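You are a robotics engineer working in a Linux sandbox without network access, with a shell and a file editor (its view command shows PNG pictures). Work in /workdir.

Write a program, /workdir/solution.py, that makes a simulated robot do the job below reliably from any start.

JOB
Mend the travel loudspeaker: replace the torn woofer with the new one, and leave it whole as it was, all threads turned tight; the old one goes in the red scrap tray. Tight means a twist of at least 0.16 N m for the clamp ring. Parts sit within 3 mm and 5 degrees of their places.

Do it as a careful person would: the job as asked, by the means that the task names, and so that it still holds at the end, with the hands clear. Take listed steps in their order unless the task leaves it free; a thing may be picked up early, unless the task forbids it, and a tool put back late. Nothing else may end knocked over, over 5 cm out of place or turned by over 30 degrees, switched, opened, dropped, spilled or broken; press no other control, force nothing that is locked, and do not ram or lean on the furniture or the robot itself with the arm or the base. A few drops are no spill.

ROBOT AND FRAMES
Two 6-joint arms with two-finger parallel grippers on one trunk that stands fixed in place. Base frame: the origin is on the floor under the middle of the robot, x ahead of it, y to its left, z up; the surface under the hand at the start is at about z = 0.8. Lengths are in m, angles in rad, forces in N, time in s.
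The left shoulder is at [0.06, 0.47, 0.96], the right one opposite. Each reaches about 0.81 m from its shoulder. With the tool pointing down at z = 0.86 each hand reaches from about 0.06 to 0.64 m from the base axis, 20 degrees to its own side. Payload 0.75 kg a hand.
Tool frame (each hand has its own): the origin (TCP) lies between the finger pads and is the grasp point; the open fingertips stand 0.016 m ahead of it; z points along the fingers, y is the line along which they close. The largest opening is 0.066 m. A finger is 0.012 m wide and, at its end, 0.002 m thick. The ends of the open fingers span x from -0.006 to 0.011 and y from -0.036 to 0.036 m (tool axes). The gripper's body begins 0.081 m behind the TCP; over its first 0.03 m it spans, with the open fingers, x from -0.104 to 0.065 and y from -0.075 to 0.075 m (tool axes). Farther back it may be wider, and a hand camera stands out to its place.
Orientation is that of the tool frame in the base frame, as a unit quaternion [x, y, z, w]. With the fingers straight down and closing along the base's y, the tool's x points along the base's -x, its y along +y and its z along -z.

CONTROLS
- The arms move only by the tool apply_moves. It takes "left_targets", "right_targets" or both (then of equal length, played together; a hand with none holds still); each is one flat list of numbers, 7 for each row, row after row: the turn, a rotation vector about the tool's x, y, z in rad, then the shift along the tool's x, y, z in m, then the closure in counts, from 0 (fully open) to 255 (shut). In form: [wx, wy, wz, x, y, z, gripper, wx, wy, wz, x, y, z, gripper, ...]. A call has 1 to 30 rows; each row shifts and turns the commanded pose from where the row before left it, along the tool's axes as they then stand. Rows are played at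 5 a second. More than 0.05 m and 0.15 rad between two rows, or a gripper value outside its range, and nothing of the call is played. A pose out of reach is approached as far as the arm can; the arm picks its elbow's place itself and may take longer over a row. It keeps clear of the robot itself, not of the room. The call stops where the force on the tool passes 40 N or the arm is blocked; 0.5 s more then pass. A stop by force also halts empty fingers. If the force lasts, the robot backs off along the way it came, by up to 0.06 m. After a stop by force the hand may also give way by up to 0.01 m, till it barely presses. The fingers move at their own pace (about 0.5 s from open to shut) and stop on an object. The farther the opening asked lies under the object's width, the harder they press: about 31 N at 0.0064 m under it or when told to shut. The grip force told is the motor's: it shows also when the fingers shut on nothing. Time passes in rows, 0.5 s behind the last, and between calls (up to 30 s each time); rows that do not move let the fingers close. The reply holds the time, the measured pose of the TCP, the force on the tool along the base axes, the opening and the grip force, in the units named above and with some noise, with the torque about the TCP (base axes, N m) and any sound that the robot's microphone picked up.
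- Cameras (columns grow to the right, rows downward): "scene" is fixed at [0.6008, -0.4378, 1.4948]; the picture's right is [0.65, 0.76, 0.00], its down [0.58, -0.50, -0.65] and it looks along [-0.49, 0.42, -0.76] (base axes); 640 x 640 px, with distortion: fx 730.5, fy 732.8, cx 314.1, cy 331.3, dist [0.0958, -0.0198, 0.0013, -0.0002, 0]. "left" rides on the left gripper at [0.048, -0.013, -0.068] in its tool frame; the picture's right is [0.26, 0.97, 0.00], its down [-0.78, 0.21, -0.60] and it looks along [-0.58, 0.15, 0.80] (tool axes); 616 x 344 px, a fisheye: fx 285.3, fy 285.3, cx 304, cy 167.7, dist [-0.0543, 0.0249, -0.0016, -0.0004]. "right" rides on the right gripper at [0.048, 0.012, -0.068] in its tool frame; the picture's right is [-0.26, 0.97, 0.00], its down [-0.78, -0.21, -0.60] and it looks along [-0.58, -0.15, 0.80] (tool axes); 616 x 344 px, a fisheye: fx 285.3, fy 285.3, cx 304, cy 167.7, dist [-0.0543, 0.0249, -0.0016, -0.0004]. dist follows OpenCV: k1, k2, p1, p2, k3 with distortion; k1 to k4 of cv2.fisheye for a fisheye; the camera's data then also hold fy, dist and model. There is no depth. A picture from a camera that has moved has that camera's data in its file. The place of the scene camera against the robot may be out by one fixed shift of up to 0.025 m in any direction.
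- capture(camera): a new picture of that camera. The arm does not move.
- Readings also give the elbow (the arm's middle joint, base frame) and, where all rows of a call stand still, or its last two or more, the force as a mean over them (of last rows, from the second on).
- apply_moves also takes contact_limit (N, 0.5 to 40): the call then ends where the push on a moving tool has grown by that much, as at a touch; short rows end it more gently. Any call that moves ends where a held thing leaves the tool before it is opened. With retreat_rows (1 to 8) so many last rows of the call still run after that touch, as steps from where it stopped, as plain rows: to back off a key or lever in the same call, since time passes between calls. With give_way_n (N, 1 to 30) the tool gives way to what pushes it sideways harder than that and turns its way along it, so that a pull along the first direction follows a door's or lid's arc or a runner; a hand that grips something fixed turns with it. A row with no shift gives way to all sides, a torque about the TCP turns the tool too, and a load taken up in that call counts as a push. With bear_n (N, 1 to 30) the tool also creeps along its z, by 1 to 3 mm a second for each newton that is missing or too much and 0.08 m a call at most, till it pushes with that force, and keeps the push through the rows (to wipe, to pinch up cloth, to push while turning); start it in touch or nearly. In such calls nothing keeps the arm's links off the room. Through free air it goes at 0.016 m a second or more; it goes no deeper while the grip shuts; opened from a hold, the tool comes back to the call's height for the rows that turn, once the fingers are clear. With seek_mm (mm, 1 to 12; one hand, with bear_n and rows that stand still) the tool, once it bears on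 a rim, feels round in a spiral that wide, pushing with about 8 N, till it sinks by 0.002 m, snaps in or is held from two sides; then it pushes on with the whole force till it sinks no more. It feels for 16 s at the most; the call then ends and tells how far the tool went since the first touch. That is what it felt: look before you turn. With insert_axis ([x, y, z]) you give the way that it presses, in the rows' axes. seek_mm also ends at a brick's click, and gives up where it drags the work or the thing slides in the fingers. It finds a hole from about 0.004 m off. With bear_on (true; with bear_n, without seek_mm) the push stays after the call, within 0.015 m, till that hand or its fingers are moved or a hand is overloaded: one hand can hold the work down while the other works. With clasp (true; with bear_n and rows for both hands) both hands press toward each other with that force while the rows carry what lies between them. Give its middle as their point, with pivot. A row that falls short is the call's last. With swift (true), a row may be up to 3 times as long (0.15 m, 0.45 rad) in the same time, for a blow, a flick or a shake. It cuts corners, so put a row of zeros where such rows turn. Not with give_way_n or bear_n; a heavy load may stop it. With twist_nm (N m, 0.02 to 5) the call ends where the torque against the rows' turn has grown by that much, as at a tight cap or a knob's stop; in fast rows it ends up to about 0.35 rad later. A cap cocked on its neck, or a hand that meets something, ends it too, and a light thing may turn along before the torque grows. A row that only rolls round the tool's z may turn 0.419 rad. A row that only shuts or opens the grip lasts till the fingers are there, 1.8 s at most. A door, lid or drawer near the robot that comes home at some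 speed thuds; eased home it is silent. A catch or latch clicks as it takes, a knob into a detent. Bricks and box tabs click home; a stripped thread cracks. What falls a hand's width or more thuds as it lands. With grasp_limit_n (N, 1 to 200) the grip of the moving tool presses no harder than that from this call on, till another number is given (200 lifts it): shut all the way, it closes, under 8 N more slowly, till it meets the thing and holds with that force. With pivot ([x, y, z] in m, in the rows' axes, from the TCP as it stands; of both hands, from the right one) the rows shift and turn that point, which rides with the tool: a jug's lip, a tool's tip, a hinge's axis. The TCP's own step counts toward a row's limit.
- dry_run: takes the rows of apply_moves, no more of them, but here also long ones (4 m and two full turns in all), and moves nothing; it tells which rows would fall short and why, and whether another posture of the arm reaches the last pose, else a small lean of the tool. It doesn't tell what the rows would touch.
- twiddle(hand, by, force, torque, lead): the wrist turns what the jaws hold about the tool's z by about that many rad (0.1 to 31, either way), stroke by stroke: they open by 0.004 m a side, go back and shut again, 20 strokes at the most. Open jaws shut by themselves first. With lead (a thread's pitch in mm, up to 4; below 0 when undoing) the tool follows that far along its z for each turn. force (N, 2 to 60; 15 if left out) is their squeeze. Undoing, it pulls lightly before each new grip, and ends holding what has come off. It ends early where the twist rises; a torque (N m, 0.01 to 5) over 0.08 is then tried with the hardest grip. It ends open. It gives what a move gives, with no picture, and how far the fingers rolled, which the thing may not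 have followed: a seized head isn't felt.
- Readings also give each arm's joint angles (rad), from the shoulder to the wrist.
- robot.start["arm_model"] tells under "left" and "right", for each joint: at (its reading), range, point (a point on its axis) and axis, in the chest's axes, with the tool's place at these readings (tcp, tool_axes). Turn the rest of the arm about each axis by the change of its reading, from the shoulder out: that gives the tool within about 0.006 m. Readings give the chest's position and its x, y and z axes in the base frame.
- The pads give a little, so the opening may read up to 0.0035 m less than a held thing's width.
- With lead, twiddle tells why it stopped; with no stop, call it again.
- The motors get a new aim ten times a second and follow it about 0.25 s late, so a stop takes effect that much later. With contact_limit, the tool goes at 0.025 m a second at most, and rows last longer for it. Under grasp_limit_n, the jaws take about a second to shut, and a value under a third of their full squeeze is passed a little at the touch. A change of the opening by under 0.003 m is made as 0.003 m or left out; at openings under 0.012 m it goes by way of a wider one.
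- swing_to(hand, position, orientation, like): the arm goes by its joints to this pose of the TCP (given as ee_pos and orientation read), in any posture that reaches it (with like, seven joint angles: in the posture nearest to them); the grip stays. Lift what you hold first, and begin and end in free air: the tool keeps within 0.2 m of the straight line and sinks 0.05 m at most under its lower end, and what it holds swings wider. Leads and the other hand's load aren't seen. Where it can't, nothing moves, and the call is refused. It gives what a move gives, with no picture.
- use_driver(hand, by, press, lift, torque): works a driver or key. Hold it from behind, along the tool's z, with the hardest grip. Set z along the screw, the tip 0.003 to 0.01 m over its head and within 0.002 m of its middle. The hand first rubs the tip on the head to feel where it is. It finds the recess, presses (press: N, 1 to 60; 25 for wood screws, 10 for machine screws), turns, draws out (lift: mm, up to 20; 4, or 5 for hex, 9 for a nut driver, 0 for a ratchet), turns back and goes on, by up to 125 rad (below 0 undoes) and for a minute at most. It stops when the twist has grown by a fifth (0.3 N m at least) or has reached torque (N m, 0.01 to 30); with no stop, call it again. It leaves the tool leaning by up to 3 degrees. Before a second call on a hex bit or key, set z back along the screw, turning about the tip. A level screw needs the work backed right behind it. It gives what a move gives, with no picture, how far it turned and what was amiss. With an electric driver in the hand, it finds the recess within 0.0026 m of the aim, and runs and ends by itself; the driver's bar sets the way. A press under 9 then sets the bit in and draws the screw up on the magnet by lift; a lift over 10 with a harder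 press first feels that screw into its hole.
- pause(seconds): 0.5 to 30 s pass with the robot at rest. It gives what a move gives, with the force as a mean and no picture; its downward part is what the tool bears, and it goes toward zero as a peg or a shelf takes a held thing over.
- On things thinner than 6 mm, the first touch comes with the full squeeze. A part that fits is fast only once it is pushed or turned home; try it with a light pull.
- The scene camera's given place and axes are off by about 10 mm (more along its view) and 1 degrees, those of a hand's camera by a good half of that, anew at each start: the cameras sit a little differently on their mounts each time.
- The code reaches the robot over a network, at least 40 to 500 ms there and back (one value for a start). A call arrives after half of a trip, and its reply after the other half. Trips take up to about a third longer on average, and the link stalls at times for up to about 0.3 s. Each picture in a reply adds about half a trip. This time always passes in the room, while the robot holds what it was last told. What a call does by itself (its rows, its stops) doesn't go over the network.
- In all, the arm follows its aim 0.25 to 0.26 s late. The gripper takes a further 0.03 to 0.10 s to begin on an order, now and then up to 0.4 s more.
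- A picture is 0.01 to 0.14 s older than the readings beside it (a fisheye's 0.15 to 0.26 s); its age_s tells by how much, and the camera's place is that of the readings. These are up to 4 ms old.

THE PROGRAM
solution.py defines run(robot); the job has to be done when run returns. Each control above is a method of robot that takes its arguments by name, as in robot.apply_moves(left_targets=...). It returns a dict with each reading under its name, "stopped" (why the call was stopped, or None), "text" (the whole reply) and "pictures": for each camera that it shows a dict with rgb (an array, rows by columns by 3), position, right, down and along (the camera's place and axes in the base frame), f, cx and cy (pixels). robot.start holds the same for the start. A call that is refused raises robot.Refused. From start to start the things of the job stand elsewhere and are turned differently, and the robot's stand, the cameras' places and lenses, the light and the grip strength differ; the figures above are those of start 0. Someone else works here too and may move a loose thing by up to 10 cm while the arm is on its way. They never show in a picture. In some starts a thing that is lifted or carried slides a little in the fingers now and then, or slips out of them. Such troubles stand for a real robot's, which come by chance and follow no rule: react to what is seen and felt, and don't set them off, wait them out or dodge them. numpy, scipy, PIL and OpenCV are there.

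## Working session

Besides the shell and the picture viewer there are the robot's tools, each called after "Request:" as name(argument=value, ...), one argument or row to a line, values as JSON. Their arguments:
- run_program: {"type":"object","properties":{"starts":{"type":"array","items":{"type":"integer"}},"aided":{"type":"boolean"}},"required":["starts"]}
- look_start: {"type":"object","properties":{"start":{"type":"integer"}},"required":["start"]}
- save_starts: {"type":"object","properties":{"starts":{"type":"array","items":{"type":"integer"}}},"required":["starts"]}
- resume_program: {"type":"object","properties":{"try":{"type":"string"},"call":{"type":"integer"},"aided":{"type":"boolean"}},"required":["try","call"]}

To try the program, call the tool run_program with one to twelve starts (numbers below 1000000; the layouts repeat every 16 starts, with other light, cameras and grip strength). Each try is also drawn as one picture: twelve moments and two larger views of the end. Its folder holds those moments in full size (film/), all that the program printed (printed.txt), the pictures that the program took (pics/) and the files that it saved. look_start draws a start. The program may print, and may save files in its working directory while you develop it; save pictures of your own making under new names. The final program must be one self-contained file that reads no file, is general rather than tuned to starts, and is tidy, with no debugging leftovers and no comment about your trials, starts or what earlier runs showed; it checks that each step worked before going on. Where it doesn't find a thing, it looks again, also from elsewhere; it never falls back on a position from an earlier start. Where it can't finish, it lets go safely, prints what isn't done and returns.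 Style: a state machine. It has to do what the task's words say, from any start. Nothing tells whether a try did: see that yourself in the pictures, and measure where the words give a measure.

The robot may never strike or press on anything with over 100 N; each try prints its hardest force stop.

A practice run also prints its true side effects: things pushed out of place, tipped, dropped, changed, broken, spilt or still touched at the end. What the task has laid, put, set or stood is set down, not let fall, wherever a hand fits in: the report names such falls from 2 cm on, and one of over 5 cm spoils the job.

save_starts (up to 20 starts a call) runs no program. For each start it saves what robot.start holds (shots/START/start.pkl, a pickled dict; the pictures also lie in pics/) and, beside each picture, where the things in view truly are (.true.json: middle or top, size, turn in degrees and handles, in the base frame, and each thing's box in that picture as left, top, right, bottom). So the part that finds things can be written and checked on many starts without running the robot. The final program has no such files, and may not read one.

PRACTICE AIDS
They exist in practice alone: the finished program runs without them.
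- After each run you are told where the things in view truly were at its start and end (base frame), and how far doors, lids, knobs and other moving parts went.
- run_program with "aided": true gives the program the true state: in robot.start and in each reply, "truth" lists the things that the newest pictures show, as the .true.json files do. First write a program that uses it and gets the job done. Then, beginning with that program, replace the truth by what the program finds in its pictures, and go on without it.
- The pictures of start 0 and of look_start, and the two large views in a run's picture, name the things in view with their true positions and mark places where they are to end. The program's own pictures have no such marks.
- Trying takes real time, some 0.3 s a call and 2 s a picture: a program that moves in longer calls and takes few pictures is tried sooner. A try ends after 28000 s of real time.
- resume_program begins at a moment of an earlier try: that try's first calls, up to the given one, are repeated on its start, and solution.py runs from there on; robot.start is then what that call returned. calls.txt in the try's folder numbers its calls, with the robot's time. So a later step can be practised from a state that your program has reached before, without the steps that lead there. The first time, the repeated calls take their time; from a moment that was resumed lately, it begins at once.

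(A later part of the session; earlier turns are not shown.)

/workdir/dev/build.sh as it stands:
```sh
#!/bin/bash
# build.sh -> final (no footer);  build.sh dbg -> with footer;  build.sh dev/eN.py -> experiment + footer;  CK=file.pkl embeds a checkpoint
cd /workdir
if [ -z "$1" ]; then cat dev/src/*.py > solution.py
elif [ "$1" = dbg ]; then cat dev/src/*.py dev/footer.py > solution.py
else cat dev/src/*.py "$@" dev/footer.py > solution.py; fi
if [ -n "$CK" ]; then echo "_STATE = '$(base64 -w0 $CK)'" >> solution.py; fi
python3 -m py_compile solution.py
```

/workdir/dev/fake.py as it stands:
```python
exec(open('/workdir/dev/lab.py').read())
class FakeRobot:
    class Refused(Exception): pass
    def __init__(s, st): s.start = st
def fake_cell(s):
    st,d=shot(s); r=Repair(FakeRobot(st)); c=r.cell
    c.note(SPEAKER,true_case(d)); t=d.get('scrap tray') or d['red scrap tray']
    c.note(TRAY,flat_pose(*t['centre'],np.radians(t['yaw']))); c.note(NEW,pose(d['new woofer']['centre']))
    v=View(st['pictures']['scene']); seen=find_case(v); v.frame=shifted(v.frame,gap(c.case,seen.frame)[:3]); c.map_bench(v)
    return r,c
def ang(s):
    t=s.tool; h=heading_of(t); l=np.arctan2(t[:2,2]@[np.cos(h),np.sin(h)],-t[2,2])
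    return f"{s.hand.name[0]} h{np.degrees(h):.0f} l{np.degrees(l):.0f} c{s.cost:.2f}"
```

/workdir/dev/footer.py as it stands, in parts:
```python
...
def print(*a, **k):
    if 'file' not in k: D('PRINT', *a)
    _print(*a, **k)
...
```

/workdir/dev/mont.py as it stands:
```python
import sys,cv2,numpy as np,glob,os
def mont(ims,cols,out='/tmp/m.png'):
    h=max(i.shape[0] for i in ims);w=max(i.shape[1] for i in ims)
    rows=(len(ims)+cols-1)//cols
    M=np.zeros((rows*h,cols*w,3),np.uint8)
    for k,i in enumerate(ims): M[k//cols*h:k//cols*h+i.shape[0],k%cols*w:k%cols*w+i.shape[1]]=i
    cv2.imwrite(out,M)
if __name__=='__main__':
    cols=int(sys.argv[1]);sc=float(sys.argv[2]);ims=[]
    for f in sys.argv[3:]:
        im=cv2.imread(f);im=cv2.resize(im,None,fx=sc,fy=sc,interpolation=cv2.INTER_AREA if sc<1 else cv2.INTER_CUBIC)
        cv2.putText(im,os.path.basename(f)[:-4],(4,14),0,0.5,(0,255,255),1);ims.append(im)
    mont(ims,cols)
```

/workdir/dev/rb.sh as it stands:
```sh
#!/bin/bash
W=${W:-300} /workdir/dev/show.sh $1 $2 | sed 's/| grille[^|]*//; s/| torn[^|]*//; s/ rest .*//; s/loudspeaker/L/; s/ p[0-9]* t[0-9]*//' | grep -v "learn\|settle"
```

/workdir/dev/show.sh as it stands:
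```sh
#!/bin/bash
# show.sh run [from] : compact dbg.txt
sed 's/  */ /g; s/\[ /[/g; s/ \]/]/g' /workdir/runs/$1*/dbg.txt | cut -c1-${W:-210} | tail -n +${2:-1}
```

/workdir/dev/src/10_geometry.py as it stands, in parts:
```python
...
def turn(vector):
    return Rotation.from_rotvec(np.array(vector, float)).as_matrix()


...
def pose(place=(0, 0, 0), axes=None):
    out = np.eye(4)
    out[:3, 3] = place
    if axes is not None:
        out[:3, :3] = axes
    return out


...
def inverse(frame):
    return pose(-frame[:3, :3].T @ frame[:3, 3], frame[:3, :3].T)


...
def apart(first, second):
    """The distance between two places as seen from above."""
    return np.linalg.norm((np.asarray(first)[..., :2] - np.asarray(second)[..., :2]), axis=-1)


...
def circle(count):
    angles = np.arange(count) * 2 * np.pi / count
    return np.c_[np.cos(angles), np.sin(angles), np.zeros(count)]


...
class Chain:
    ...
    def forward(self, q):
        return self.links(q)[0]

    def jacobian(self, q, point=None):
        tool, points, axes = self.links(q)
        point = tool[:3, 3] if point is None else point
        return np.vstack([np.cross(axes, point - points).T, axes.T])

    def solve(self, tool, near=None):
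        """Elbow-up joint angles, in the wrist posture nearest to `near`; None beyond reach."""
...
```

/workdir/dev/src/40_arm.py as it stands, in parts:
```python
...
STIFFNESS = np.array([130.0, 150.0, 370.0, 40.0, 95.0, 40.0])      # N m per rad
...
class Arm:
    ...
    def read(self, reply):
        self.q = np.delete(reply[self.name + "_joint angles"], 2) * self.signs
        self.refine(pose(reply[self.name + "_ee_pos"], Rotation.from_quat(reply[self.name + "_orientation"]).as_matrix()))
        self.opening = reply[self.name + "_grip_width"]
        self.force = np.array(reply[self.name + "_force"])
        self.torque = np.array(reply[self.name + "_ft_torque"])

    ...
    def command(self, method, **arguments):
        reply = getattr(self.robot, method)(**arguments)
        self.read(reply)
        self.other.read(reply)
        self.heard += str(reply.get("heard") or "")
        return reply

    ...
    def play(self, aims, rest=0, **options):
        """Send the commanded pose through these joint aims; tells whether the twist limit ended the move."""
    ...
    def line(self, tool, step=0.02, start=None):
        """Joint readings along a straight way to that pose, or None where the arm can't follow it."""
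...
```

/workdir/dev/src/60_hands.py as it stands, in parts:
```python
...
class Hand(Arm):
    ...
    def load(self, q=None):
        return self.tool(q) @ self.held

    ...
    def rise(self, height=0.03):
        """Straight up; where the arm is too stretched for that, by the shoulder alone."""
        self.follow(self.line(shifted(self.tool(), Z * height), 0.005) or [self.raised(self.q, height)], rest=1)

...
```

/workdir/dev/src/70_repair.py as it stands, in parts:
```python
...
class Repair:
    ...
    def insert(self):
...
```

```bash
cd /workdir; dev/rb.sh 034
```

```text
[243] pressed ptp [0.05, 0.07, 0.05, 0.07, 0.07, 0.03] z -0.2 woofer ptp [0, 0, 0, 0, 0, 0] [844.0, 163.0, 824.0] F 7.5
[249] half ptp [0.01, 0.04, 0.03, 0.03, 0.02, 0.03] z 0.4 woofer ptp [0, 0, 0, 0, 0, 0] [843.0, 163.0, 824.0] F 9.7
[255] end ptp [0.03, 0.08, 0.06, 0.03, 0.02, 0.02] z 0.4 woofer ptp [0, 0, 0, 0, 0, 0] [843.0, 163.0, 824.0] F 7.1
[261] press4 ptp [0.02, 0.03, 0.02, 0.02, 0.02, 0.01] z 0.6 woofer ptp [0, 0, 0, 0, 0, 0] [843.0, 163.0, 824.0] F 0.3
[267] unloaded ptp [0.06, 0.03, 0.12, 0.02, 0.05, 0.03] z 0.7 woofer ptp [0, 0, 0, 0, 0, 0] [844.0, 163.0, 824.0] F -0.1
[273] grip12 ptp [0.05, 0.09, 0.22, 0.06, 0.05, 0.02] z 1.2 woofer ptp [0, 0, 0, 0, 0, 0] [845.0, 163.0, 825.0] F -0.3
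[279] grip4 ptp [0.05, 0.07, 0.08, 0.05, 0.06, 0.03] z 1.3 woofer ptp [0, 0, 0, 0, 0, 0] [845.0, 163.0, 825.0] F -0.5
[285] open ptp [0.07, 0.1, 0.09, 0.02, 0.03, 0.01] z 0.4 woofer ptp [0, 0, 0, 0, 0, 0] [843.0, 163.0, 824.0] F -1.5
[285] L [347 -16 824] y-83 t0 | ring [343 14 854] y38 t0 | new [344 14 843] y163 t0
[310] pressed ptp [0.05, 0.03, 0.02, 0.08, 0.08, 0.03] z 0.1 woofer ptp [0, 0, 0, 0, 0, 0] [843.0, 163.0, 824.0] F 8.6
[316] half ptp [0.07, 0.03, 0.09, 0.09, 0.17, 0.07] z 0.5 woofer ptp [0, 0, 0, 0, 0, 0] [844.0, 162.0, 824.0] F 16.0
[318] Traceback (most recent call last):
 File "solution.py", line 2021, in run
 try: _run(_Proxy(robot))
 ~~~~^^^^^^^^^^^^^^^
 File "solution.py", line 2017, in _run
 if 'experiment' in globals(): return experiment(r)
 ~~~~~~~~~~^^^
 File "solution.py", line 1947, in experiment
 P.screw(ring[:3, 3], STROKE, twist_nm=0.12); jitter(c, P, 'end')
 ~~~~~~^^^^^^^^^^^^^
 File "solution.py", line 1936, in jitter
 out.append(gap(s.frame, c.case) * _U); w = T.get('new woofer' if c.where[NEW] is Place.CASE else 'torn woofer')
 ^^^^^^^
AttributeError: 'NoneType' object has no attribute 'frame'
```

```bash
cd /workdir; python3 dev/calls.py 034 286 320 | grep -v "look l $"; python3 dev/calls.py 031 264 328 | grep -v "look l $" | grep -v "n2 t.*w66"
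```

```text
286 look l louds [347 -16 824] y-83 t0 | grill [452 120 810] y1 t0 | ring [343 14 854] y38 t0 | torn [339 137 816] y-88 t0 | new [344 14 843] y163 t0
288 apply l n1 t405 p[345.6 19.7 865.6] q5 -2.79 F[ 1 -3 1] Tz0.00 w65.8 {'grasp_limit_n': 200}
289 apply l n30 t411 p[347.8 16.6 900.4] q5 0.54 F[-3 5 -1] Tz0.02 w65.8
290 apply l n21 t416 p[348. 18.4 899.3] q5 2.80 F[0 1 0] Tz0.01 w65.8
292 apply l n5 t418 p[344.6 16.6 883.3] q5 2.81 F[ 0 -2 2] Tz0.01 w65.8
295 apply l n2 t420 p[345.1 16.4 865.5] q5 2.81 F[ 1 -2 1] Tz0.04 w65.8
296 apply l n2 t421 p[344.4 17.9 869.1] q5 2.81 F[-2 4 -1] Tz-0.01 w65.8
297 apply l n2 t422 p[345.8 16.7 867.5] q5 2.81 F[ 3 -4 0] Tz0.00 w65.8
298 apply l n2 t423 p[345.5 19.4 867.6] q5 2.81 F[-2 2 0] Tz-0.03 w65.8
299 apply l n2 t424 p[344.5 19.4 868.1] q5 2.81 F[-1 2 0] Tz-0.05 w65.8
300 apply l n2 t425 p[344.6 18.2 868.2] q5 2.81 F[0 0 0] Tz0.00 w65.8
301 apply l n2 t426 p[343.6 21.5 857.5] q5 2.81 F[ 2 -6 1] Tz-0.01 w65.7
302 apply l n2 t427 p[345. 19.3 862. ] q5 2.81 F[-1 2 -2] Tz0.00 w65.8
303 apply l n2 t428 p[343.7 17.1 869.4] q5 2.81 F[-3 2 -1] Tz0.00 w65.8
304 apply l n1 t430 p[345.4 17.1 871.8] q5 2.81 F[-3 5 0] Tz0.05 w50.8 {'grasp_limit_n': 4}
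305 apply l n2 t431 p[345.5 17. 871.8] q5 2.81 F[-1 2 -1] Tz0.01 w49.8 {'grasp_limit_n': 200}
306 apply l n2 t432 p[345.7 16.9 871.8] q5 2.81 F[-3 7 9] Tz-0.04 w49.8
307 look l louds [346 -16 824] y-83 t0 | ring [342 15 854] y39 t0 | new [343 15 843] y163 t0
313 apply l n23 t441 p[343.2 25.6 866.6] q5 0.01 F[-3 6 16] Tz0.08 w47.6 {'twist_nm': 0.12}
314 look l louds [348 -18 824] y-84 t0 | ring [345 13 854] y-121 t0 | new [345 13 844] y162 t0
319 apply l n23 t448 p[346.7 15.3 865.6] q5 -2.79 F[-4 3 3] Tz0.06 w47.3 {'twist_nm': 0.12}
320 look l louds [332 -15 824] y-99 t1 | ring [337 15 853] y79 t1 | new [338 15 844] y146 t1
264 apply r n1 t421 p[ 345.5 -469.7 1048.5] q5 0.43 F[ 0 0 -1] Tz-0.05 w65.5 {'grasp_limit_n': 200}
265 apply l n7 t423 p[223.5 57.6 893.6] q5 2.80 F[ 2 -2 1] Tz0.03 w66.0
266 look l louds [246 29 823] y-39 t4 | grill [452 120 810] y1 t0 | ring [220 48 851] y79 t4 | torn [339 137 816] y-88 t0 | new [220 48 840] y163 t4
267 apply l n5 t425 p[224.4 52.4 882.3] q5 2.80 F[ 0 -1 2] Tz0.01 w66.0
270 apply l n4 t427 p[223.4 52. 863.9] q5 2.81 F[ 2 -1 1] Tz0.01 w66.0
273 apply l n1 t431 p[222.9 55.6 861.3] q5 2.81 F[ 2 -3 1] Tz-0.01 w51.3 {'grasp_limit_n': 4}
274 apply l n2 t432 p[222.9 55.7 861.3] q5 2.81 F[ 1 -3 2] Tz-0.04 w50.6 {'grasp_limit_n': 200}
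275 apply l n2 t433 p[223. 55.7 861.3] q5 2.81 F[-1 0 11] Tz0.03 w50.6
277 apply l n30 t442 p[221.6 54.3 857.3] q5 -1.00 F[ 1 -1 4] Tz0.06 w50.4 {'twist_nm': 0.12}
278 apply l n15 t445 p[222.1 57.8 857. ] q5 -2.78 F[-1 2 5] Tz0.08 w50.1 {'twist_nm': 0.12}
279 apply l n2 t446 p[222. 57.7 857. ] q5 -2.78 F[0 0 0] Tz-0.01 w50.1
280 apply l n1 t447 p[222.1 57.7 857.1] q5 -2.78 F[0 0 0] Tz-0.01 w66.0 {'grasp_limit_n': 200}
281 apply l n20 t452 p[222.6 57.3 857.3] q5 2.79 F[ 2 -2 0] Tz0.01 w66.0
282 look l louds [241 27 823] y-47 t3 | ring [219 50 850] y118 t3 | new [219 50 841] y155 t3
291 apply l n1 t463 p[221.7 57.3 860.1] q5 2.79 F[ 1 -3 0] Tz-0.02 w50.1 {'grasp_limit_n': 4}
292 apply l n2 t464 p[221.7 57.3 860.1] q5 2.79 F[ 3 -3 0] Tz0.01 w49.5 {'grasp_limit_n': 200}
293 apply l n2 t465 p[221.8 57.4 860. ] q5 2.80 F[ 0 1 15] Tz0.00 w49.5
295 apply l n30 t473 p[222.6 58.3 858.1] q5 -1.00 F[ 1 1 11] Tz0.05 w49.1 {'twist_nm': 0.12}
296 apply l n15 t476 p[222.2 58.1 856.2] q5 -2.79 F[ 1 -1 8] Tz0.05 w49.0 {'twist_nm': 0.12}
297 apply l n2 t477 p[222.1 58. 856.2] q5 -2.79 F[ 0 2 -1] Tz0.01 w49.0
298 apply l n1 t478 p[222.2 57.9 856.4] q5 -2.79 F[-1 1 0] Tz0.05 w66.0 {'grasp_limit_n': 200}
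299 apply l n20 t483 p[222.9 58. 856.2] q5 2.80 F[0 1 0] Tz0.00 w66.0
300 look l louds [240 27 823] y-49 t4 | ring [219 51 849] y155 t4 | new [219 51 841] y153 t4
303 apply l n1 t488 p[221.7 58.5 860.7] q5 2.81 F[-1 2 0] Tz0.02 w51.0 {'grasp_limit_n': 4}
304 apply l n2 t489 p[221.8 58.5 860.7] q5 2.81 F[ 0 2 -1] Tz-0.01 w50.3 {'grasp_limit_n': 200}
305 apply l n2 t490 p[221.9 58.6 860.6] q5 2.81 F[-1 1 10] Tz0.01 w50.3
307 apply l n30 t495 p[222.4 58.4 859.1] q5 1.01 F[ 2 -1 1] Tz-0.08 w50.2 {'twist_nm': 0.12} stopped in row 16 (left hand): the torque grew by the amount
308 swing l n0 t496 p[222.4 58.4 859.1] q5 1.01 F[-1 0 0] Tz0.01 w50.2
309 apply l n2 t497 p[222.3 58.4 859.1] q5 1.01 F[0 2 0] Tz-0.02 w50.2
310 apply l n1 t498 p[222.3 58.3 859.3] q5 1.01 F[-1 1 -1] Tz0.00 w66.0 {'grasp_limit_n': 200}
311 apply l n5 t500 p[222. 58.1 859.5] q5 0.00 F[1 3 0] Tz0.00 w66.0
312 look l louds [242 29 823] y-47 t4 | ring [219 52 848] y52 t4 | new [219 52 840] y155 t4
315 apply l n1 t504 p[221.2 59.4 858.2] q5 0.02 F[2 1 1] Tz-0.04 w50.1 {'grasp_limit_n': 4}
316 apply l n2 t505 p[221.2 59.4 858.3] q5 0.02 F[2 0 0] Tz0.01 w49.4 {'grasp_limit_n': 200}
317 apply l n2 t506 p[221.3 59.5 858.1] q5 0.02 F[ 0 -1 7] Tz-0.03 w49.4
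318 look l new [218 52 840] y155 t4
319 apply l n2 t508 p[221.3 59.5 858.1] q5 0.01 F[0 2 8] Tz0.20 w49.4
320 apply l n2 t509 p[221.4 59.5 858.1] q5 -0.02 F[-1 0 11] Tz0.07 w49.4
321 apply l n2 t510 p[221.4 59.5 858.1] q5 -0.04 F[ 0 -2 10] Tz0.05 w49.4
322 apply l n2 t511 p[221.4 59.5 858.1] q5 -0.06 F[-1 1 10] Tz0.07 w49.4
323 apply l n2 t512 p[221.3 59.4 858. ] q5 -0.07 F[-1 3 7] Tz0.21 w49.4
324 apply l n2 t513 p[221.5 59.4 858. ] q5 -0.09 F[ 0 0 10] Tz0.25 w49.4
325 apply l n2 t514 p[221.4 59.3 858. ] q5 -0.09 F[0 3 0] Tz0.04 w49.4
326 apply l n1 t515 p[221.5 59.2 858.2] q5 -0.09 F[-1 2 -1] Tz0.02 w66.0 {'grasp_limit_n': 200}
327 apply l n7 t517 p[221.2 59.9 876.4] q5 -0.09 F[ 0 0 -2] Tz-0.01 w66.0
328 look l louds [242 29 823] y-48 t4 | ring [219 52 848] y47 t4 | new [219 52 840] y155 t4
```

```bash
cd /workdir; cat > solution.py <<'E'
import numpy as np
def T(r):
    T={t['name']:t for t in r['truth'] if 'centre' in t}
    return ' | '.join(f"{n[:3]} {np.round(np.array(T[n]['centre'])*1e3).astype(int)} y{T[n]['yaw']:.0f} t{T[n]['tilt']}" for n in ('travel loudspeaker','clamp ring','new woofer') if n in T)
def run(robot):
    robot.pause(seconds=0.5)
    for i in range(6):
        r=robot.apply_moves(left_targets=[0,0,0,0,0,0,0],grasp_limit_n=200)
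        print('open',r['left_ee_pos'],T(robot.capture(camera='left')))
        r=robot.apply_moves(left_targets=[0,0,0,0,0,0,255],grasp_limit_n=4)
        r=robot.apply_moves(left_targets=[0,0,0,0,0,0,255]*2,grasp_limit_n=200)
        r=robot.apply_moves(left_targets=[0,0,0,0,0,-0.008,255]+[0,0,0,0,0,0,255]*2)
        r=robot.apply_moves(left_targets=[0,0,0,0,0,0.008,255]+[0,0,0,0,0,0,255]*2)
        print('shut',r['left_ee_pos'],r['left_grip_width'],T(robot.capture(camera='left')))
E
```

```text
(no output)
```

Request:
resume_program(
  try="031_start12",
  call=240,
  aided=true,
)

```text
start 12: the program ran to its end; ended at 441 s after 43 calls; force stops 0; side effects: none; picture: runs/035_start12/film.png
truly, at the start (base frame, m): travel loudspeaker middle [0.349, -0.016, 0.824], turned -83.0 degrees; new woofer middle [0.248, 0.019, 0.812], turned 157.0 degrees; clamp ring middle [0.345, 0.015, 0.851], turned -83.0 degrees; round grille middle [0.345, 0.015, 0.852], turned -83.0 degrees; torn woofer middle [0.345, 0.015, 0.843], turned -83.0 degrees; red scrap tray top [0.34, 0.14, 0.804], turned -87.0 degrees; scrap tray middle [0.34, 0.14, 0.812], turned -87.0 degrees; index card middle [0.59, 0.165, 0.801], turned 0.0 degrees; rubber stamp middle [0.695, 0.135, 0.833], turned -90.0 degrees; fault note middle [0.66, 0.02, 0.802], turned -82.0 degrees; bottom cover middle [0.651, -0.1, 0.802], turned -88.0 degrees; ink pad middle [0.75, 0.195, 0.805], turned -90.0 degrees
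truly, at the end (base frame, m): travel loudspeaker middle [0.329, 0.038, 0.824], turned -72.0 degrees; new woofer middle [0.319, 0.067, 0.843], turned -106.0 degrees; clamp ring middle [0.319, 0.067, 0.854], turned 51.0 degrees; round grille middle [0.452, 0.12, 0.81], turned 1.0 degrees; torn woofer middle [0.336, 0.165, 0.816], turned -109.0 degrees; red scrap tray top [0.337, 0.168, 0.804], turned -95.0 degrees; scrap tray middle [0.337, 0.168, 0.812], turned -95.0 degrees; index card middle [0.59, 0.165, 0.801], turned 0.0 degrees; fault note middle [0.66, 0.02, 0.802], turned -82.0 degrees; bottom cover middle [0.651, -0.1, 0.802], turned -88.0 degrees; screw tray middle [0.6, -0.405, 0.804], turned -90.0 degrees; right-channel speaker middle [0.702, -0.392, 0.805], turned -90.0 degrees; laptop middle [0.663, -0.7, 0.813], turned -90.0 degrees
open [0.3463, 0.0202, 0.8661] tra [347 -12 824] y-79 t0 | cla [341  18 854] y43 t0 | new [341  19 843] y176 t0
shut [0.3471, 0.0175, 0.8713] 0.0493 tra [346 -15 829] y-79 t0 | cla [341  15 860] y41 t0 | new [341  15 849] y173 t0
open [0.3466, 0.0171, 0.8708] tra [347 -16 824] y-79 t0 | cla [341  15 854] y41 t0 | new [341  14 843] y164 t0
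shut [0.3461, 0.0179, 0.8697] 0.0493 tra [346 -15 824] y-79 t0 | cla [340  15 854] y41 t0 | new [340  15 844] y164 t0
open [0.3464, 0.0173, 0.8686] tra [346 -15 824] y-79 t0 | cla [340  15 854] y41 t0 | new [340  15 843] y164 t0
shut [0.3464, 0.0175, 0.8691] 0.0493 tra [346 -15 824] y-79 t0 | cla [340  15 855] y41 t0 | new [340  15 844] y164 t0
open [0.348, 0.0177, 0.869] tra [325  37 827] y-70 t3 | cla [314  65 858] y53 t3 | new [314  65 848] y-100 t4
shut [0.3468, 0.0176, 0.8696] 0.0003 tra [329  38 824] y-72 t0 | cla [319  67 854] y51 t0 | new [319  67 843] y-106 t0
open [0.3469, 0.0174, 0.869] tra [329  38 824] y-72 t0 | cla [319  67 854] y51 t0 | new [319  67 843] y-106 t0
shut [0.3467, 0.0178, 0.8689] 0.0001 tra [329  38 824] y-72 t0 | cla [319  67 854] y51 t0 | new [319  67 843] y-106 t0
open [0.346, 0.0187, 0.8689] tra [329  38 824] y-72 t0 | cla [319  67 854] y51 t0 | new [319  67 843] y-106 t0
shut [0.3471, 0.0175, 0.8707] 0.0001 tra [329  38 824] y-72 t0 | cla [319  67 854] y51 t0 | new [319  67 843] y-106 t0
```

```bash
cd /workdir; cat > dev/joints.py <<'E'
exec(open('/workdir/dev/fake.py').read())
def joint_log(run, s):
    """list of (call, arm, aim, q, rows, reply) for each moving call"""
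    d=glob.glob(f'/workdir/runs/{run}*')[0]; LOG,V=pickle.load(open(d+'/log.pkl','rb'))
    r,c=fake_cell(s); A={'left':c.left,'right':c.right}; aim={}; out=[]
    for i,(m,k,rep) in enumerate(LOG,1):
        if m=='swing_to':
            n=k['hand']; aim[n]=np.delete(k['like'],2)*A[n].signs; rows=np.zeros((0,7))
        elif m=='apply_moves':
            n='left' if 'left_targets' in k else 'right'; rows=np.reshape(k[n+'_targets'],(-1,7))
            if n not in aim: continue
            T=A[n].chain.forward(aim[n])
            for row in rows:
                T=T@pose(row[3:6],turn(row[:3])); aim[n]=A[n].chain.solve(T,aim[n])
        else: continue
        A[n].read(rep); out.append((i,n,aim[n].copy(),A[n].q.copy(),rows,rep,A[n].sag(A[n].q)))
    return out
E
python3 - <<'E'
exec(open('/workdir/dev/joints.py').read())
np.set_printoptions(precision=1,suppress=True)
J=joint_log('031',12); last={}
for i,n,aim,q,rows,rep,sag in J:
    if n in last and (205<=i<=243 or 60<=i<=75):
        print(i,n[0],len(rows),'dq',((q-last[n][1])*1e3)[:5].round().astype(int),'daim',((aim-last[n][0])*1e3)[:5].round().astype(int),'lag',((q-aim-sag)*1e3).round().astype(int),round(q[5],1))
    last[n]=(aim,q)
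E
```

```text
62 l 4 dq [  1  21  24  -2 -46] daim [ -2  19  31   1 -51] lag [  1 -23  -4  -3   3   3] 2.8
63 l 2 dq [ 1 -1  4 -3 -3] daim [  1 -23   7  -6  -7] lag [ 1 -1 -6  1  7 -1] 2.8
64 l 2 dq [-1  0  0  1 -2] daim [ 1 -1  5  1 -6] lag [ -1   0 -10   1  11   1] 2.8
65 l 2 dq [0 0 0 0 0] daim [-1  0  2  1 -2] lag [  0   0 -13   0  13   0] 2.8
66 l 2 dq [-1  1 -2  1 -1] daim [ 0  0  2  0 -2] lag [ -1   1 -17   1  14  -1] 2.8
67 l 2 dq [ 0  0  9  1 -1] daim [-1  1  0  1 14] lag [ 0  1 -7  1 -1  0] 2.8
68 l 2 dq [  0  -2 -15   2   7] daim [  0   1 -16   1  -1] lag [ 0 -2 -6  2  7 -1] 2.8
69 l 2 dq [ 0  0  0  0 -3] daim [ 0 -2  9  2 -5] lag [  0   0 -15   0   9   0] 2.8
70 l 2 dq [ 1  1  8  0 -6] daim [ 0  0  6  0 -3] lag [  1   1 -13   0   6   1] 2.8
71 l 1 dq [-1  1 -2  1  7] daim [0 0 0 0 0] lag [  0   2 -15   1  13  -1] 2.8
72 l 2 dq [0 0 0 0 0] daim [0 0 0 0 0] lag [  0   2 -15   1  13  -1] 2.8
73 l 2 dq [-1 -1  1  3 -1] daim [ 0 34 -8  1 13] lag [ -1 -33  -6   3  -1  -1] 2.8
75 l 13 dq [-2  4 -4 -1  5] daim [-2  3 -5  1  4] lag [ -1 -32  -5   1   1  14] 2.4
205 l 8 dq [-154  -71  -46    9  110] daim [-152  -24  -43    6  111] lag [ -2 -13 -13   1   4  -5] -0.7
207 l 2 dq [  1   0  27   0 -33] daim [  5 -13  30  -1 -37] lag [ -6   0 -16   2   8   6] -0.7
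208 l 2 dq [ 1  1 -1 -2  1] daim [-1  0 -1  2  1] lag [ -4   1 -15  -2   8  -1] -0.7
209 l 2 dq [ 1  1 13  0 -8] daim [ 2  1  5 -2 -1] lag [-5  1 -8  0  2  1] -0.7
211 l 2 dq [ 0 -1  2  1  1] daim [ -1 -20  -8   0   4] lag [-4 20  2  1 -1 -1] -0.7
212 l 2 dq [  1   5  17  -1 -32] daim [  0  46  25   0 -34] lag [ -3 -21  -6   0   1   1] -0.7
213 l 2 dq [ 0  2 -3  4  9] daim [ -3 -21   3   5   1] lag [  0   2 -13  -1   9  -1] -0.7
214 l 2 dq [ 0 -1  3  2 -3] daim [ 0  2  1 -1 -1] lag [  0  -1 -11   2   7  -1] -0.7
215 l 2 dq [ 0  1 -1  0  0] daim [ 0 -1  6 -2 -6] lag [  0   1 -17   3  14   0] -0.7
216 l 2 dq [-2  1  3  1 -5] daim [ 0  1  2  3 -2] lag [ -2   1 -17   1  11  -2] -0.7
217 l 2 dq [ 0 -1  2  4  1] daim [ -2   1 -17   6  17] lag [ 0 -1  2 -1 -5  1] -0.7
218 l 1 dq [ 0  1 -2  0  2] daim [0 0 0 0 0] lag [ 0 -1  0 -1 -3  1] -0.7
219 l 4 dq [  0   1 -32   0  34] daim [  0 -26 -20  -1  23] lag [  0  26 -12   0   8   0] -0.7
221 l 22 dq [  5 -31  28 -25 -17] daim [  9   8  24 -30  -7] lag [ -4 -14  -8   5  -2  -2] -2.8
223 l 5 dq [ -2  -1  34   0 -33] daim [  0   8  33   0 -39] lag [ -6 -22  -7   4   4  -5] -2.8
226 l 2 dq [  0  15  20   1 -37] daim [  1  15  25  -1 -39] lag [ -6 -22 -12   6   6  -3] -2.8
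227 l 2 dq [-1  0  0  8  0] daim [ -6 -22   5  15  -5] lag [ -1   0 -17  -1  11   2] -2.8
228 l 2 dq [ 1  0  3 -1 -6] daim [-1  0  7 -1 -4] lag [  1   0 -21  -1  10  10] -2.8
229 l 2 dq [-1 -1  3  2  3] daim [ 1  0  4 -1 10] lag [ -1  -1 -22   2   3   2] -2.8
230 l 2 dq [-2  1  6  0  4] daim [-1 -1  7  2 -6] lag [ -2   1 -23   0  13  -2] -2.8
231 l 2 dq [ 1 -1  2 -8 -9] daim [  6   1 -23 -15  -3] lag [-8 -1  2  7  7 -4] -2.8
232 l 2 dq [ 3  0 -1  1 -1] daim [ 0 -1  2  7  7] lag [-6  0 -1  1 -1  2] -2.8
233 l 2 dq [-1  0  0  6  2] daim [-6  0 -1  5  5] lag [-1  0  0  1 -4  7] -2.8
234 l 1 dq [ 0  0 -1  0  1] daim [0 0 0 0 0] lag [-1  0 -1  1 -3  7] -2.8
235 l 2 dq [0 0 0 0 0] daim [0 0 0 0 0] lag [-1  0 -1  1 -3  7] -2.8
236 l 2 dq [ 0  1 -2  1  4] daim [-1 32  6  1 -3] lag [  0 -31  -9   2   3  -1] -2.8
238 l 30 dq [  6  21 -36 -20  31] daim [  7  17 -32 -25  26] lag [ -1 -27 -13   7   9 -12] 1.0
239 l 15 dq [-7  0  4 21  0] daim [ -7  -9  17  23 -10] lag [ -1 -18 -26   6  19 -11] 2.8
240 l 2 dq [-2 -2  1  3  1] daim [ -1 -18 -26   6  19] lag [-2 -2  1  3  1 -3] 2.8
241 l 1 dq [-3 -2  1  0  1] daim [0 0 0 0 0] lag [-5 -4  2  3  2 -4] 2.8
242 l 20 dq [  2   0 -15  -1   5] daim [0 0 0 0 0] lag [ -3  -4 -14   2   6  -2] -2.8
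```

```bash
cd /workdir; ls runs | tr '\n' ' '; python3 - <<'E'
exec(open('/workdir/dev/joints.py').read())
np.set_printoptions(precision=1,suppress=True)
import cv2
def table(run,s):
    J=joint_log(run,s); last={}; R={}
    r,c=fake_cell(s)
    for i,n,aim,q,rows,rep,sag in J:
        A=getattr(c,n)
        if n in last and len(rows) and abs(np.array(rep[n+'_force'])).max()<7:
            # direction of last aim movement per joint
            T=A.chain.forward(aim); k=len(rows)-1
            while k>=0 and not abs(rows[k,:6]).max()>1e-9: k-=1
            if k>=0:
                prev=A.chain.solve(T@inverse(pose(rows[k,3:6],turn(rows[k,:3]))),aim)
                d=aim-prev; dq=q-last[n][1]
                lev=apart(A.chain.forward(q)[:3,3],A.chain.shoulder)
                for j in range(6):
                    if abs(dq[j])>0.012 and d[j]*dq[j]>0 and abs(d[j])>0.003: R.setdefault((n,j),[]).append((np.sign(d[j]),lev,(q-aim)[j]*1e3,abs(d[j])))
        last[n]=(aim,q)
    for (n,j),l in sorted(R.items()):
        l=np.array(l); up=l[l[:,0]<0]; dn=l[l[:,0]>0]
        if len(up)>1 and len(dn)>1: print(run,n[0],j,f"neg n{len(up)} {np.median(up[:,2]):.1f}±{up[:,2].std():.1f} pos n{len(dn)} {np.median(dn[:,2]):.1f}±{dn[:,2].std():.1f} lever {l[:,1].mean():.2f}")
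table('031',12); table('008',0) if glob.glob('runs/008_start0') else None
E
```

```text
002_start0 003_start0 004_start0 004_start16 004_start32 005_start13 005_start15 006_start12 007_start12 008_start12 008_start16 009_start12 010_start12 011_start12 012_start12 013_start12 014_start12 015_start12 016_start12 017_start12 018_start12 019_start12 020_start12 021_start12 022_start12 023_start12 024_start12 025_start12 026_start12 027_start12 028_start12 029_start12 030_start12 031_start12 032_start12 033_start12 034_start12 035_start12 031 l 0 neg n8 0.8±1.8 pos n7 -4.5±4.0 lever 0.44
031 l 1 neg n18 43.6±11.6 pos n24 4.2±5.5 lever 0.48
031 l 2 neg n20 8.3±8.1 pos n27 -1.5±8.5 lever 0.49
031 l 3 neg n5 3.8±1.7 pos n4 -2.5±2.1 lever 0.43
031 l 4 neg n29 6.0±5.2 pos n21 -1.1±4.6 lever 0.49
031 l 5 neg n11 2.8±4.9 pos n15 -5.6±504.1 lever 0.48
031 r 0 neg n7 5.1±3.5 pos n12 -3.7±2.9 lever 0.44
031 r 1 neg n9 26.6±13.4 pos n38 2.1±9.6 lever 0.50
031 r 2 neg n25 15.1±9.3 pos n25 3.1±9.5 lever 0.50
031 r 3 neg n8 1.3±2.3 pos n7 -2.5±8.7 lever 0.44
031 r 4 neg n26 3.6±7.5 pos n24 -3.8±5.9 lever 0.50
031 r 5 neg n6 -2.9±12.0 pos n10 -2.7±3.7 lever 0.50
```

```bash
cd /workdir; cat >> dev/lab.py <<'E'
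def plot(series, w=1500, h=230, out='/tmp/m.png'):
    """series: list of (title, [(x, y, bgr), ...])"""
    ims=[]
    for title,sets in series:
        im=np.full((h,w,3),255,np.uint8); xs=np.concatenate([s[0] for s in sets]); ys=np.concatenate([s[1] for s in sets])
        x0,x1=xs.min(),xs.max(); y0,y1=np.percentile(ys,[0.5,99.5]); y1+=1e-9
        fx=lambda x:(40+(np.asarray(x)-x0)/(x1-x0+1e-9)*(w-50)).astype(int); fy=lambda y:(h-15-(np.clip(y,y0,y1)-y0)/(y1-y0)*(h-25)).astype(int)
        st=10**np.floor(np.log10((y1-y0)/2))
        for v in np.arange(np.ceil(y0/st),y1/st)*st: cv2.line(im,(40,int(fy(v))),(w,int(fy(v))),(220,220,220)); cv2.putText(im,f'{v:g}',(0,int(fy(v))+4),0,.4,(0,0,0))
        st=10**np.floor(np.log10((x1-x0)/3))
        for v in np.arange(np.ceil(x0/st),x1/st)*st: cv2.putText(im,f'{v:g}',(int(fx(v))-8,h-2),0,.35,(0,0,0))
        for x,y,c in sets:
            for a,b in zip(fx(x),fy(y)): cv2.circle(im,(int(a),int(b)),2,c,-1)
        cv2.putText(im,title,(45,12),0,.5,(0,0,0)); ims.append(im)
    cv2.imwrite(out,np.vstack(ims))
E
python3 - <<'E'
exec(open('/workdir/dev/joints.py').read())
J=[x for x in joint_log('031',12) if x[1]=='left' and x[0]<330]
i=np.array([x[0] for x in J]); aim=np.array([x[2] for x in J]); q=np.array([x[3] for x in J]); lag=(q-aim)*1e3; dq=np.diff(q,axis=0,prepend=q[:1])*1e3
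S=[]
for j in (1,2,4):
    S.append((f'lag{j}',[(i[m],lag[m,j],c) for m,c in ((dq[:,j]>5,(0,0,255)),(dq[:,j]<-5,(255,0,0)),(abs(dq[:,j])<=5,(150,150,150)))]))
S.append(('q5',[(i,q[:,5],(0,0,0))]))
plot(S)
E
```

```text
(no output)
```

View /tmp/m.png

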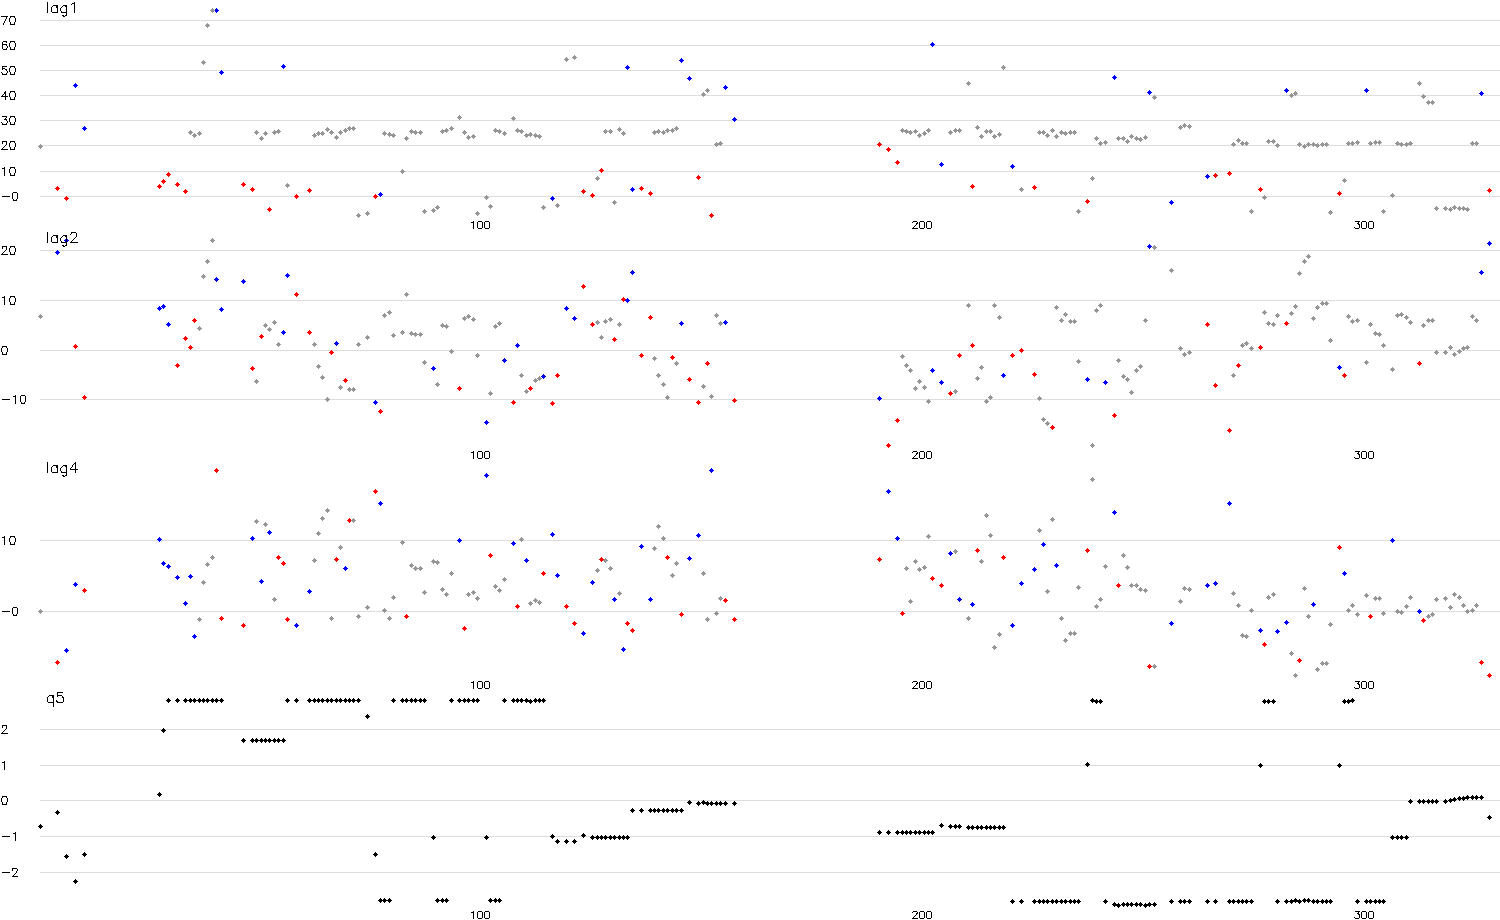

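```bash
cd /workdir; python3 - <<'E'
exec(open('/workdir/dev/joints.py').read())
r,c=fake_cell(12); ch=c.left.chain
J=[x for x in joint_log('031',12) if x[1]=='left' and x[0]<330]
i=np.array([x[0] for x in J]); aim=np.array([x[2] for x in J]); q=np.array([x[3] for x in J]); sag=np.array([x[6] for x in J])
tau=np.array([ch.jacobian(x[3]).T@np.r_[x[5]['left_force'],x[5]['left_ft_torque']] for x in J])
lag=(q-aim-sag)
real=tau/STIFFNESS
d=(lag-real)*1e3
sw=np.array([len(x[4])==0 for x in J])
S=[(f'lag-tau/K {j}',[(i,d[:,j],(0,0,0)),(i[sw],d[sw,j],(0,0,255))]) for j in (0,1,2,3,4)]
plot(S,h=180)
print(np.round(tau[(i>=226)&(i<=236)],2))
E
```

```text
[[ 0.01 -0.89 -0.67  0.04 -0.1   0.05]
 [ 0.25  0.35  0.42  0.09  0.2  -0.02]
 [-0.19 -0.88 -1.28 -0.12 -0.66 -0.01]
 [ 0.06 -0.21 -0.7  -0.02 -0.58 -0.01]
 [ 0.07 -0.74 -1.16  0.02 -0.64 -0.03]
 [ 0.42  0.48  0.87  0.19  0.63 -0.02]
 [ 0.02  0.01 -0.11 -0.01 -0.18 -0.03]
 [ 0.12  0.89  1.07 -0.    0.45  0.  ]
 [ 0.42  0.11 -0.1   0.14 -0.17  0.  ]
 [-0.22 -0.31 -0.33 -0.06 -0.13  0.01]
 [ 0.93 -3.74 -0.71  0.32  1.04 -0.02]]
```

View /tmp/m.png

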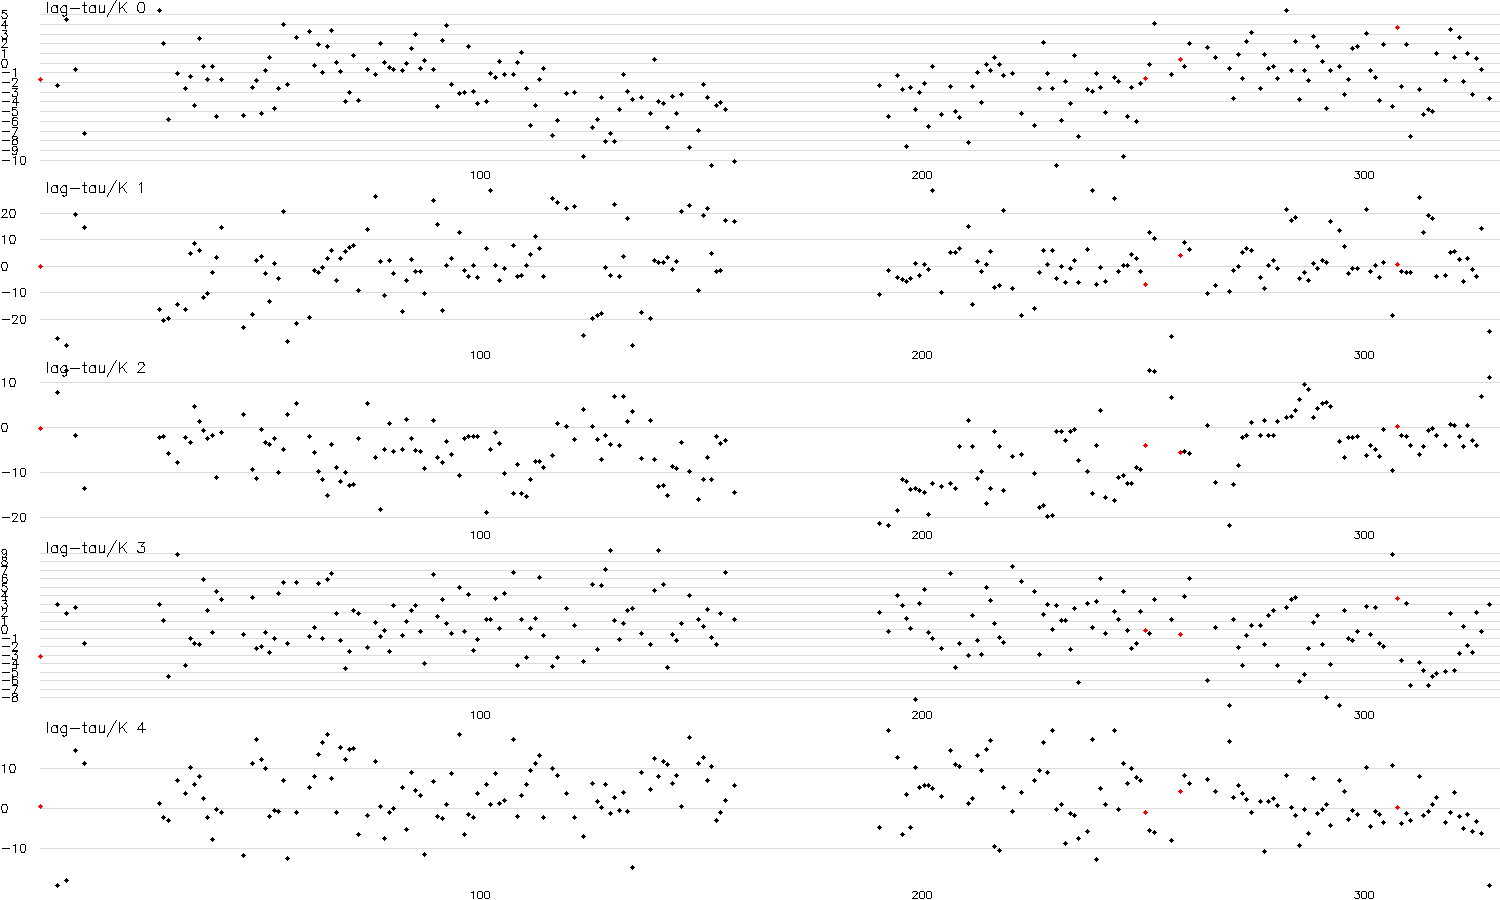

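```bash
cd /workdir; cat dev/e6.py dev/e7.py | head -40; python3 - <<'E'
exec(open('/workdir/dev/joints.py').read())
J=joint_log('007',12)
r,c=fake_cell(12)
S=[]
J=[x for x in J if x[1]==J[-1][1]]; n=J[-1][1]; ch=getattr(c,n).chain
i=np.array([x[0] for x in J]); aim=np.array([x[2] for x in J]); q=np.array([x[3] for x in J]); print(len(J),n)
tau=np.array([ch.jacobian(x[3]).T@np.r_[x[5][n+'_force'],x[5][n+'_ft_torque']] for x in J])
m=i>i[len(i)//6]
for j in (0,1,2,3,4):
    z=np.median(q[m,j]); S.append((f'j{j} aim(red) q(black)',[(i[m],(aim[m,j]-z)*1e3,(0,0,255)),(i[m],(q[m,j]-z)*1e3,(0,0,0))]))
plot(S,h=180)
E
```

```text
def run(robot):
    c = Cell(robot); A = c.right
    D(robot.dry_run(right_targets=[0,0,0,0,0,0,0])['text'])
    def lag(tag): D(tag, (A.q - A.aim) * 1e3, 'F', A.force)
    def raw(aim, rest=1):
        step = inverse(A.chain.forward(A.aim)) @ A.chain.forward(aim)
        rows = [[*turn_vector(step[:3, :3]), *step[:3, 3], 0]] + [[0]*7] * rest
        A.command('apply_moves', right_targets=np.ravel(rows).tolist()); A.aim = aim.copy()
    raw(A.aim); lag('zero')
    for j in range(6):
        for s in (1, -2, 1):
            raw(A.aim + np.eye(6)[j] * 0.035 * s); lag(f'start j{j} {s}')
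    for P, hd in (((0.4, -0.15, 0.93), 0.5), ((0.25, -0.25, 0.93), -0.5)):
        q = A.chain.solve(pose(P, hand_axes(hd, 0.0))); T = A.chain.forward(q)
        like = np.insert(q * A.signs, 2, 0.0)
        r = A.command('swing_to', hand='right', position=T[:3, 3].tolist(), orientation=Rotation.from_matrix(T[:3, :3]).as_quat().tolist(), like=like.tolist())
        A.aim = q; lag('swung'); raw(A.aim); lag('zero')
        A.command('pause', seconds=5); lag('pause')
        for j in range(6):
            for s in (1, -2, 1):
                raw(A.aim + np.eye(6)[j] * 0.035 * s); lag(f'j{j} {s}')
        A.command('pause', seconds=5); lag('pause')
        q0 = A.q.copy()
        for s in [-1] * 16 + [1] * 16:
            raw(A.aim + np.array([1, 4, 2, 2, 2, 2]) * 1e-3 * s, 0); D('small', s, (A.q - q0) * 1e3, (A.q - A.aim) * 1e3)
def run(robot):
    c = Cell(robot); A = c.right; A.relax(); c.left.relax(); c.park(c.left)
    rng = np.random.default_rng(1); tr = A.trim
    def trim(rows, miss):
        s = tr(rows, miss); D('   miss', gap(G, A.tool()) * _U, 'step', s * 1e3); return s
    A.trim = trim
    for k in range(14):
        r = rng.uniform(0.35, 0.57); a = rng.uniform(0.5, 1.1)
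        G = pose((0.06 + r * np.cos(a), -0.47 + r * np.sin(a), 0.92), hand_axes(a + rng.uniform(-2, 2), 0.0))
        c.travel(A, A.joints_for(shifted(G, Z * 0.03))); D('r', round(r, 2))
        A.settle(G)
104 right
```

View /tmp/m.png

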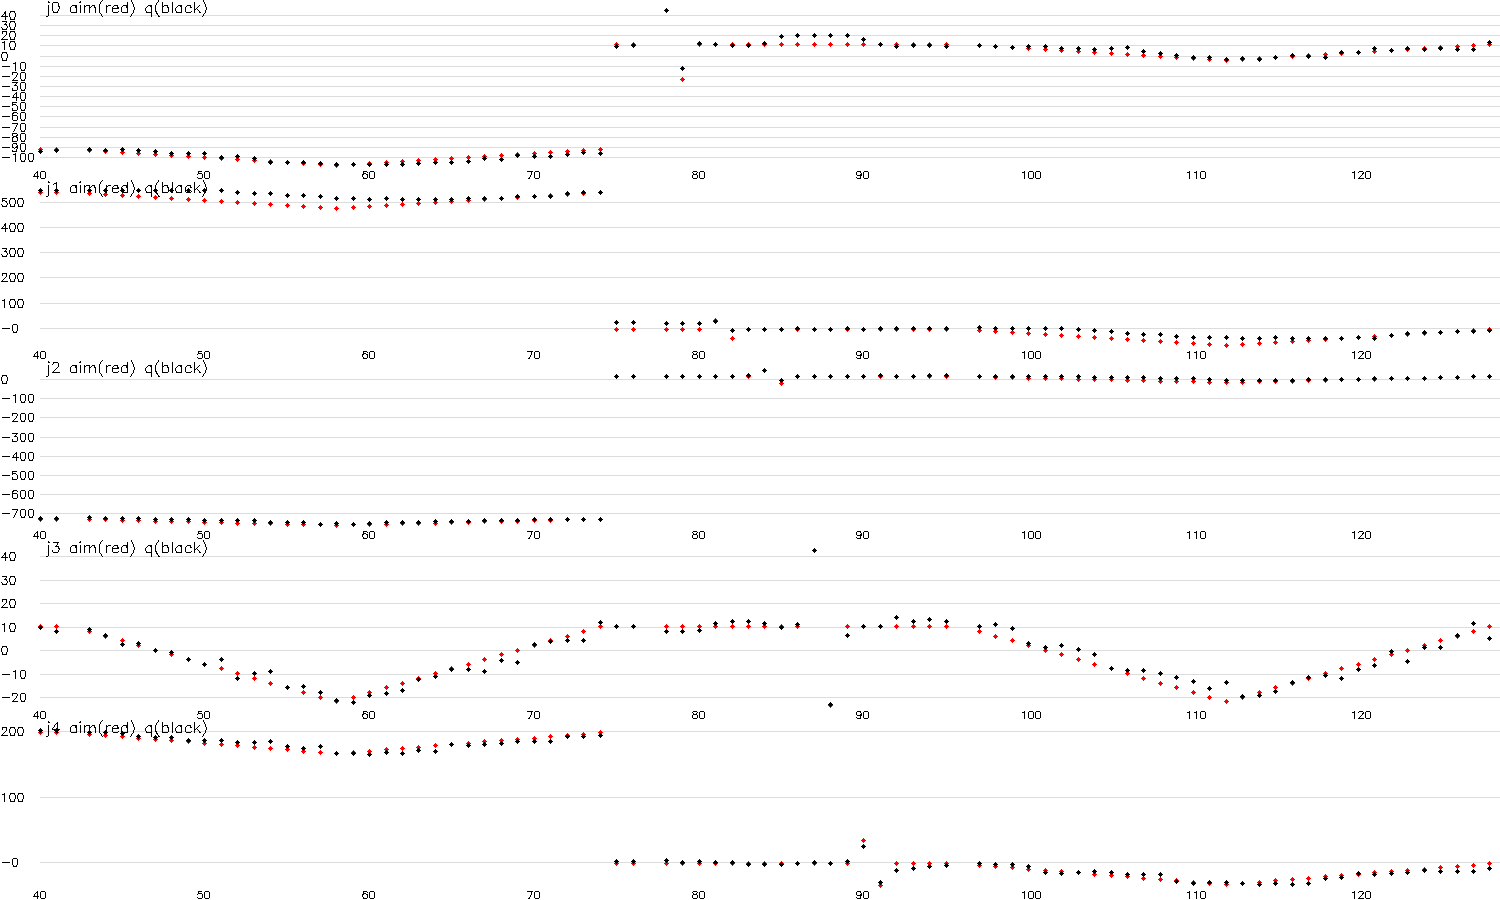

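```bash
cd /workdir; cat > dev/e31.py <<'E'
def swing(A, aim):
    tool = A.chain.forward(aim)
    A.command("swing_to", hand=A.name, position=tool[:3, 3].tolist(), orientation=Rotation.from_matrix(tool[:3, :3]).as_quat().tolist(), like=np.insert(aim * A.signs, 2, 0.0).tolist()); A.aim = aim
def experiment(r):
    c = r.cell; A = c.left; A.rise(0.02); out = []
    def rec(tag): out.append((tag, A.aim.copy(), A.q.copy(), _NOW['t']))
    rec('pre'); swing(A, A.aim); rec('reswing')
    for mode in ('rows', 'swing'):
        for j, st in ((2, 2.5e-3), (4, 2.5e-3), (0, 1.5e-3)):
            for s in [1] * 8 + [-1] * 16 + [1] * 8:
                aim = A.aim + np.eye(6)[j] * st * s
                A.play([aim], rest=1) if mode == 'rows' else swing(A, aim)
                rec(mode)
    _pickle.dump(out, open('out.pkl', 'wb'))
E
CK=runs/031_start12/ck_0220_TIGHTEN.pkl dev/build.sh dev/e31.py
```

```text
(no output)
```

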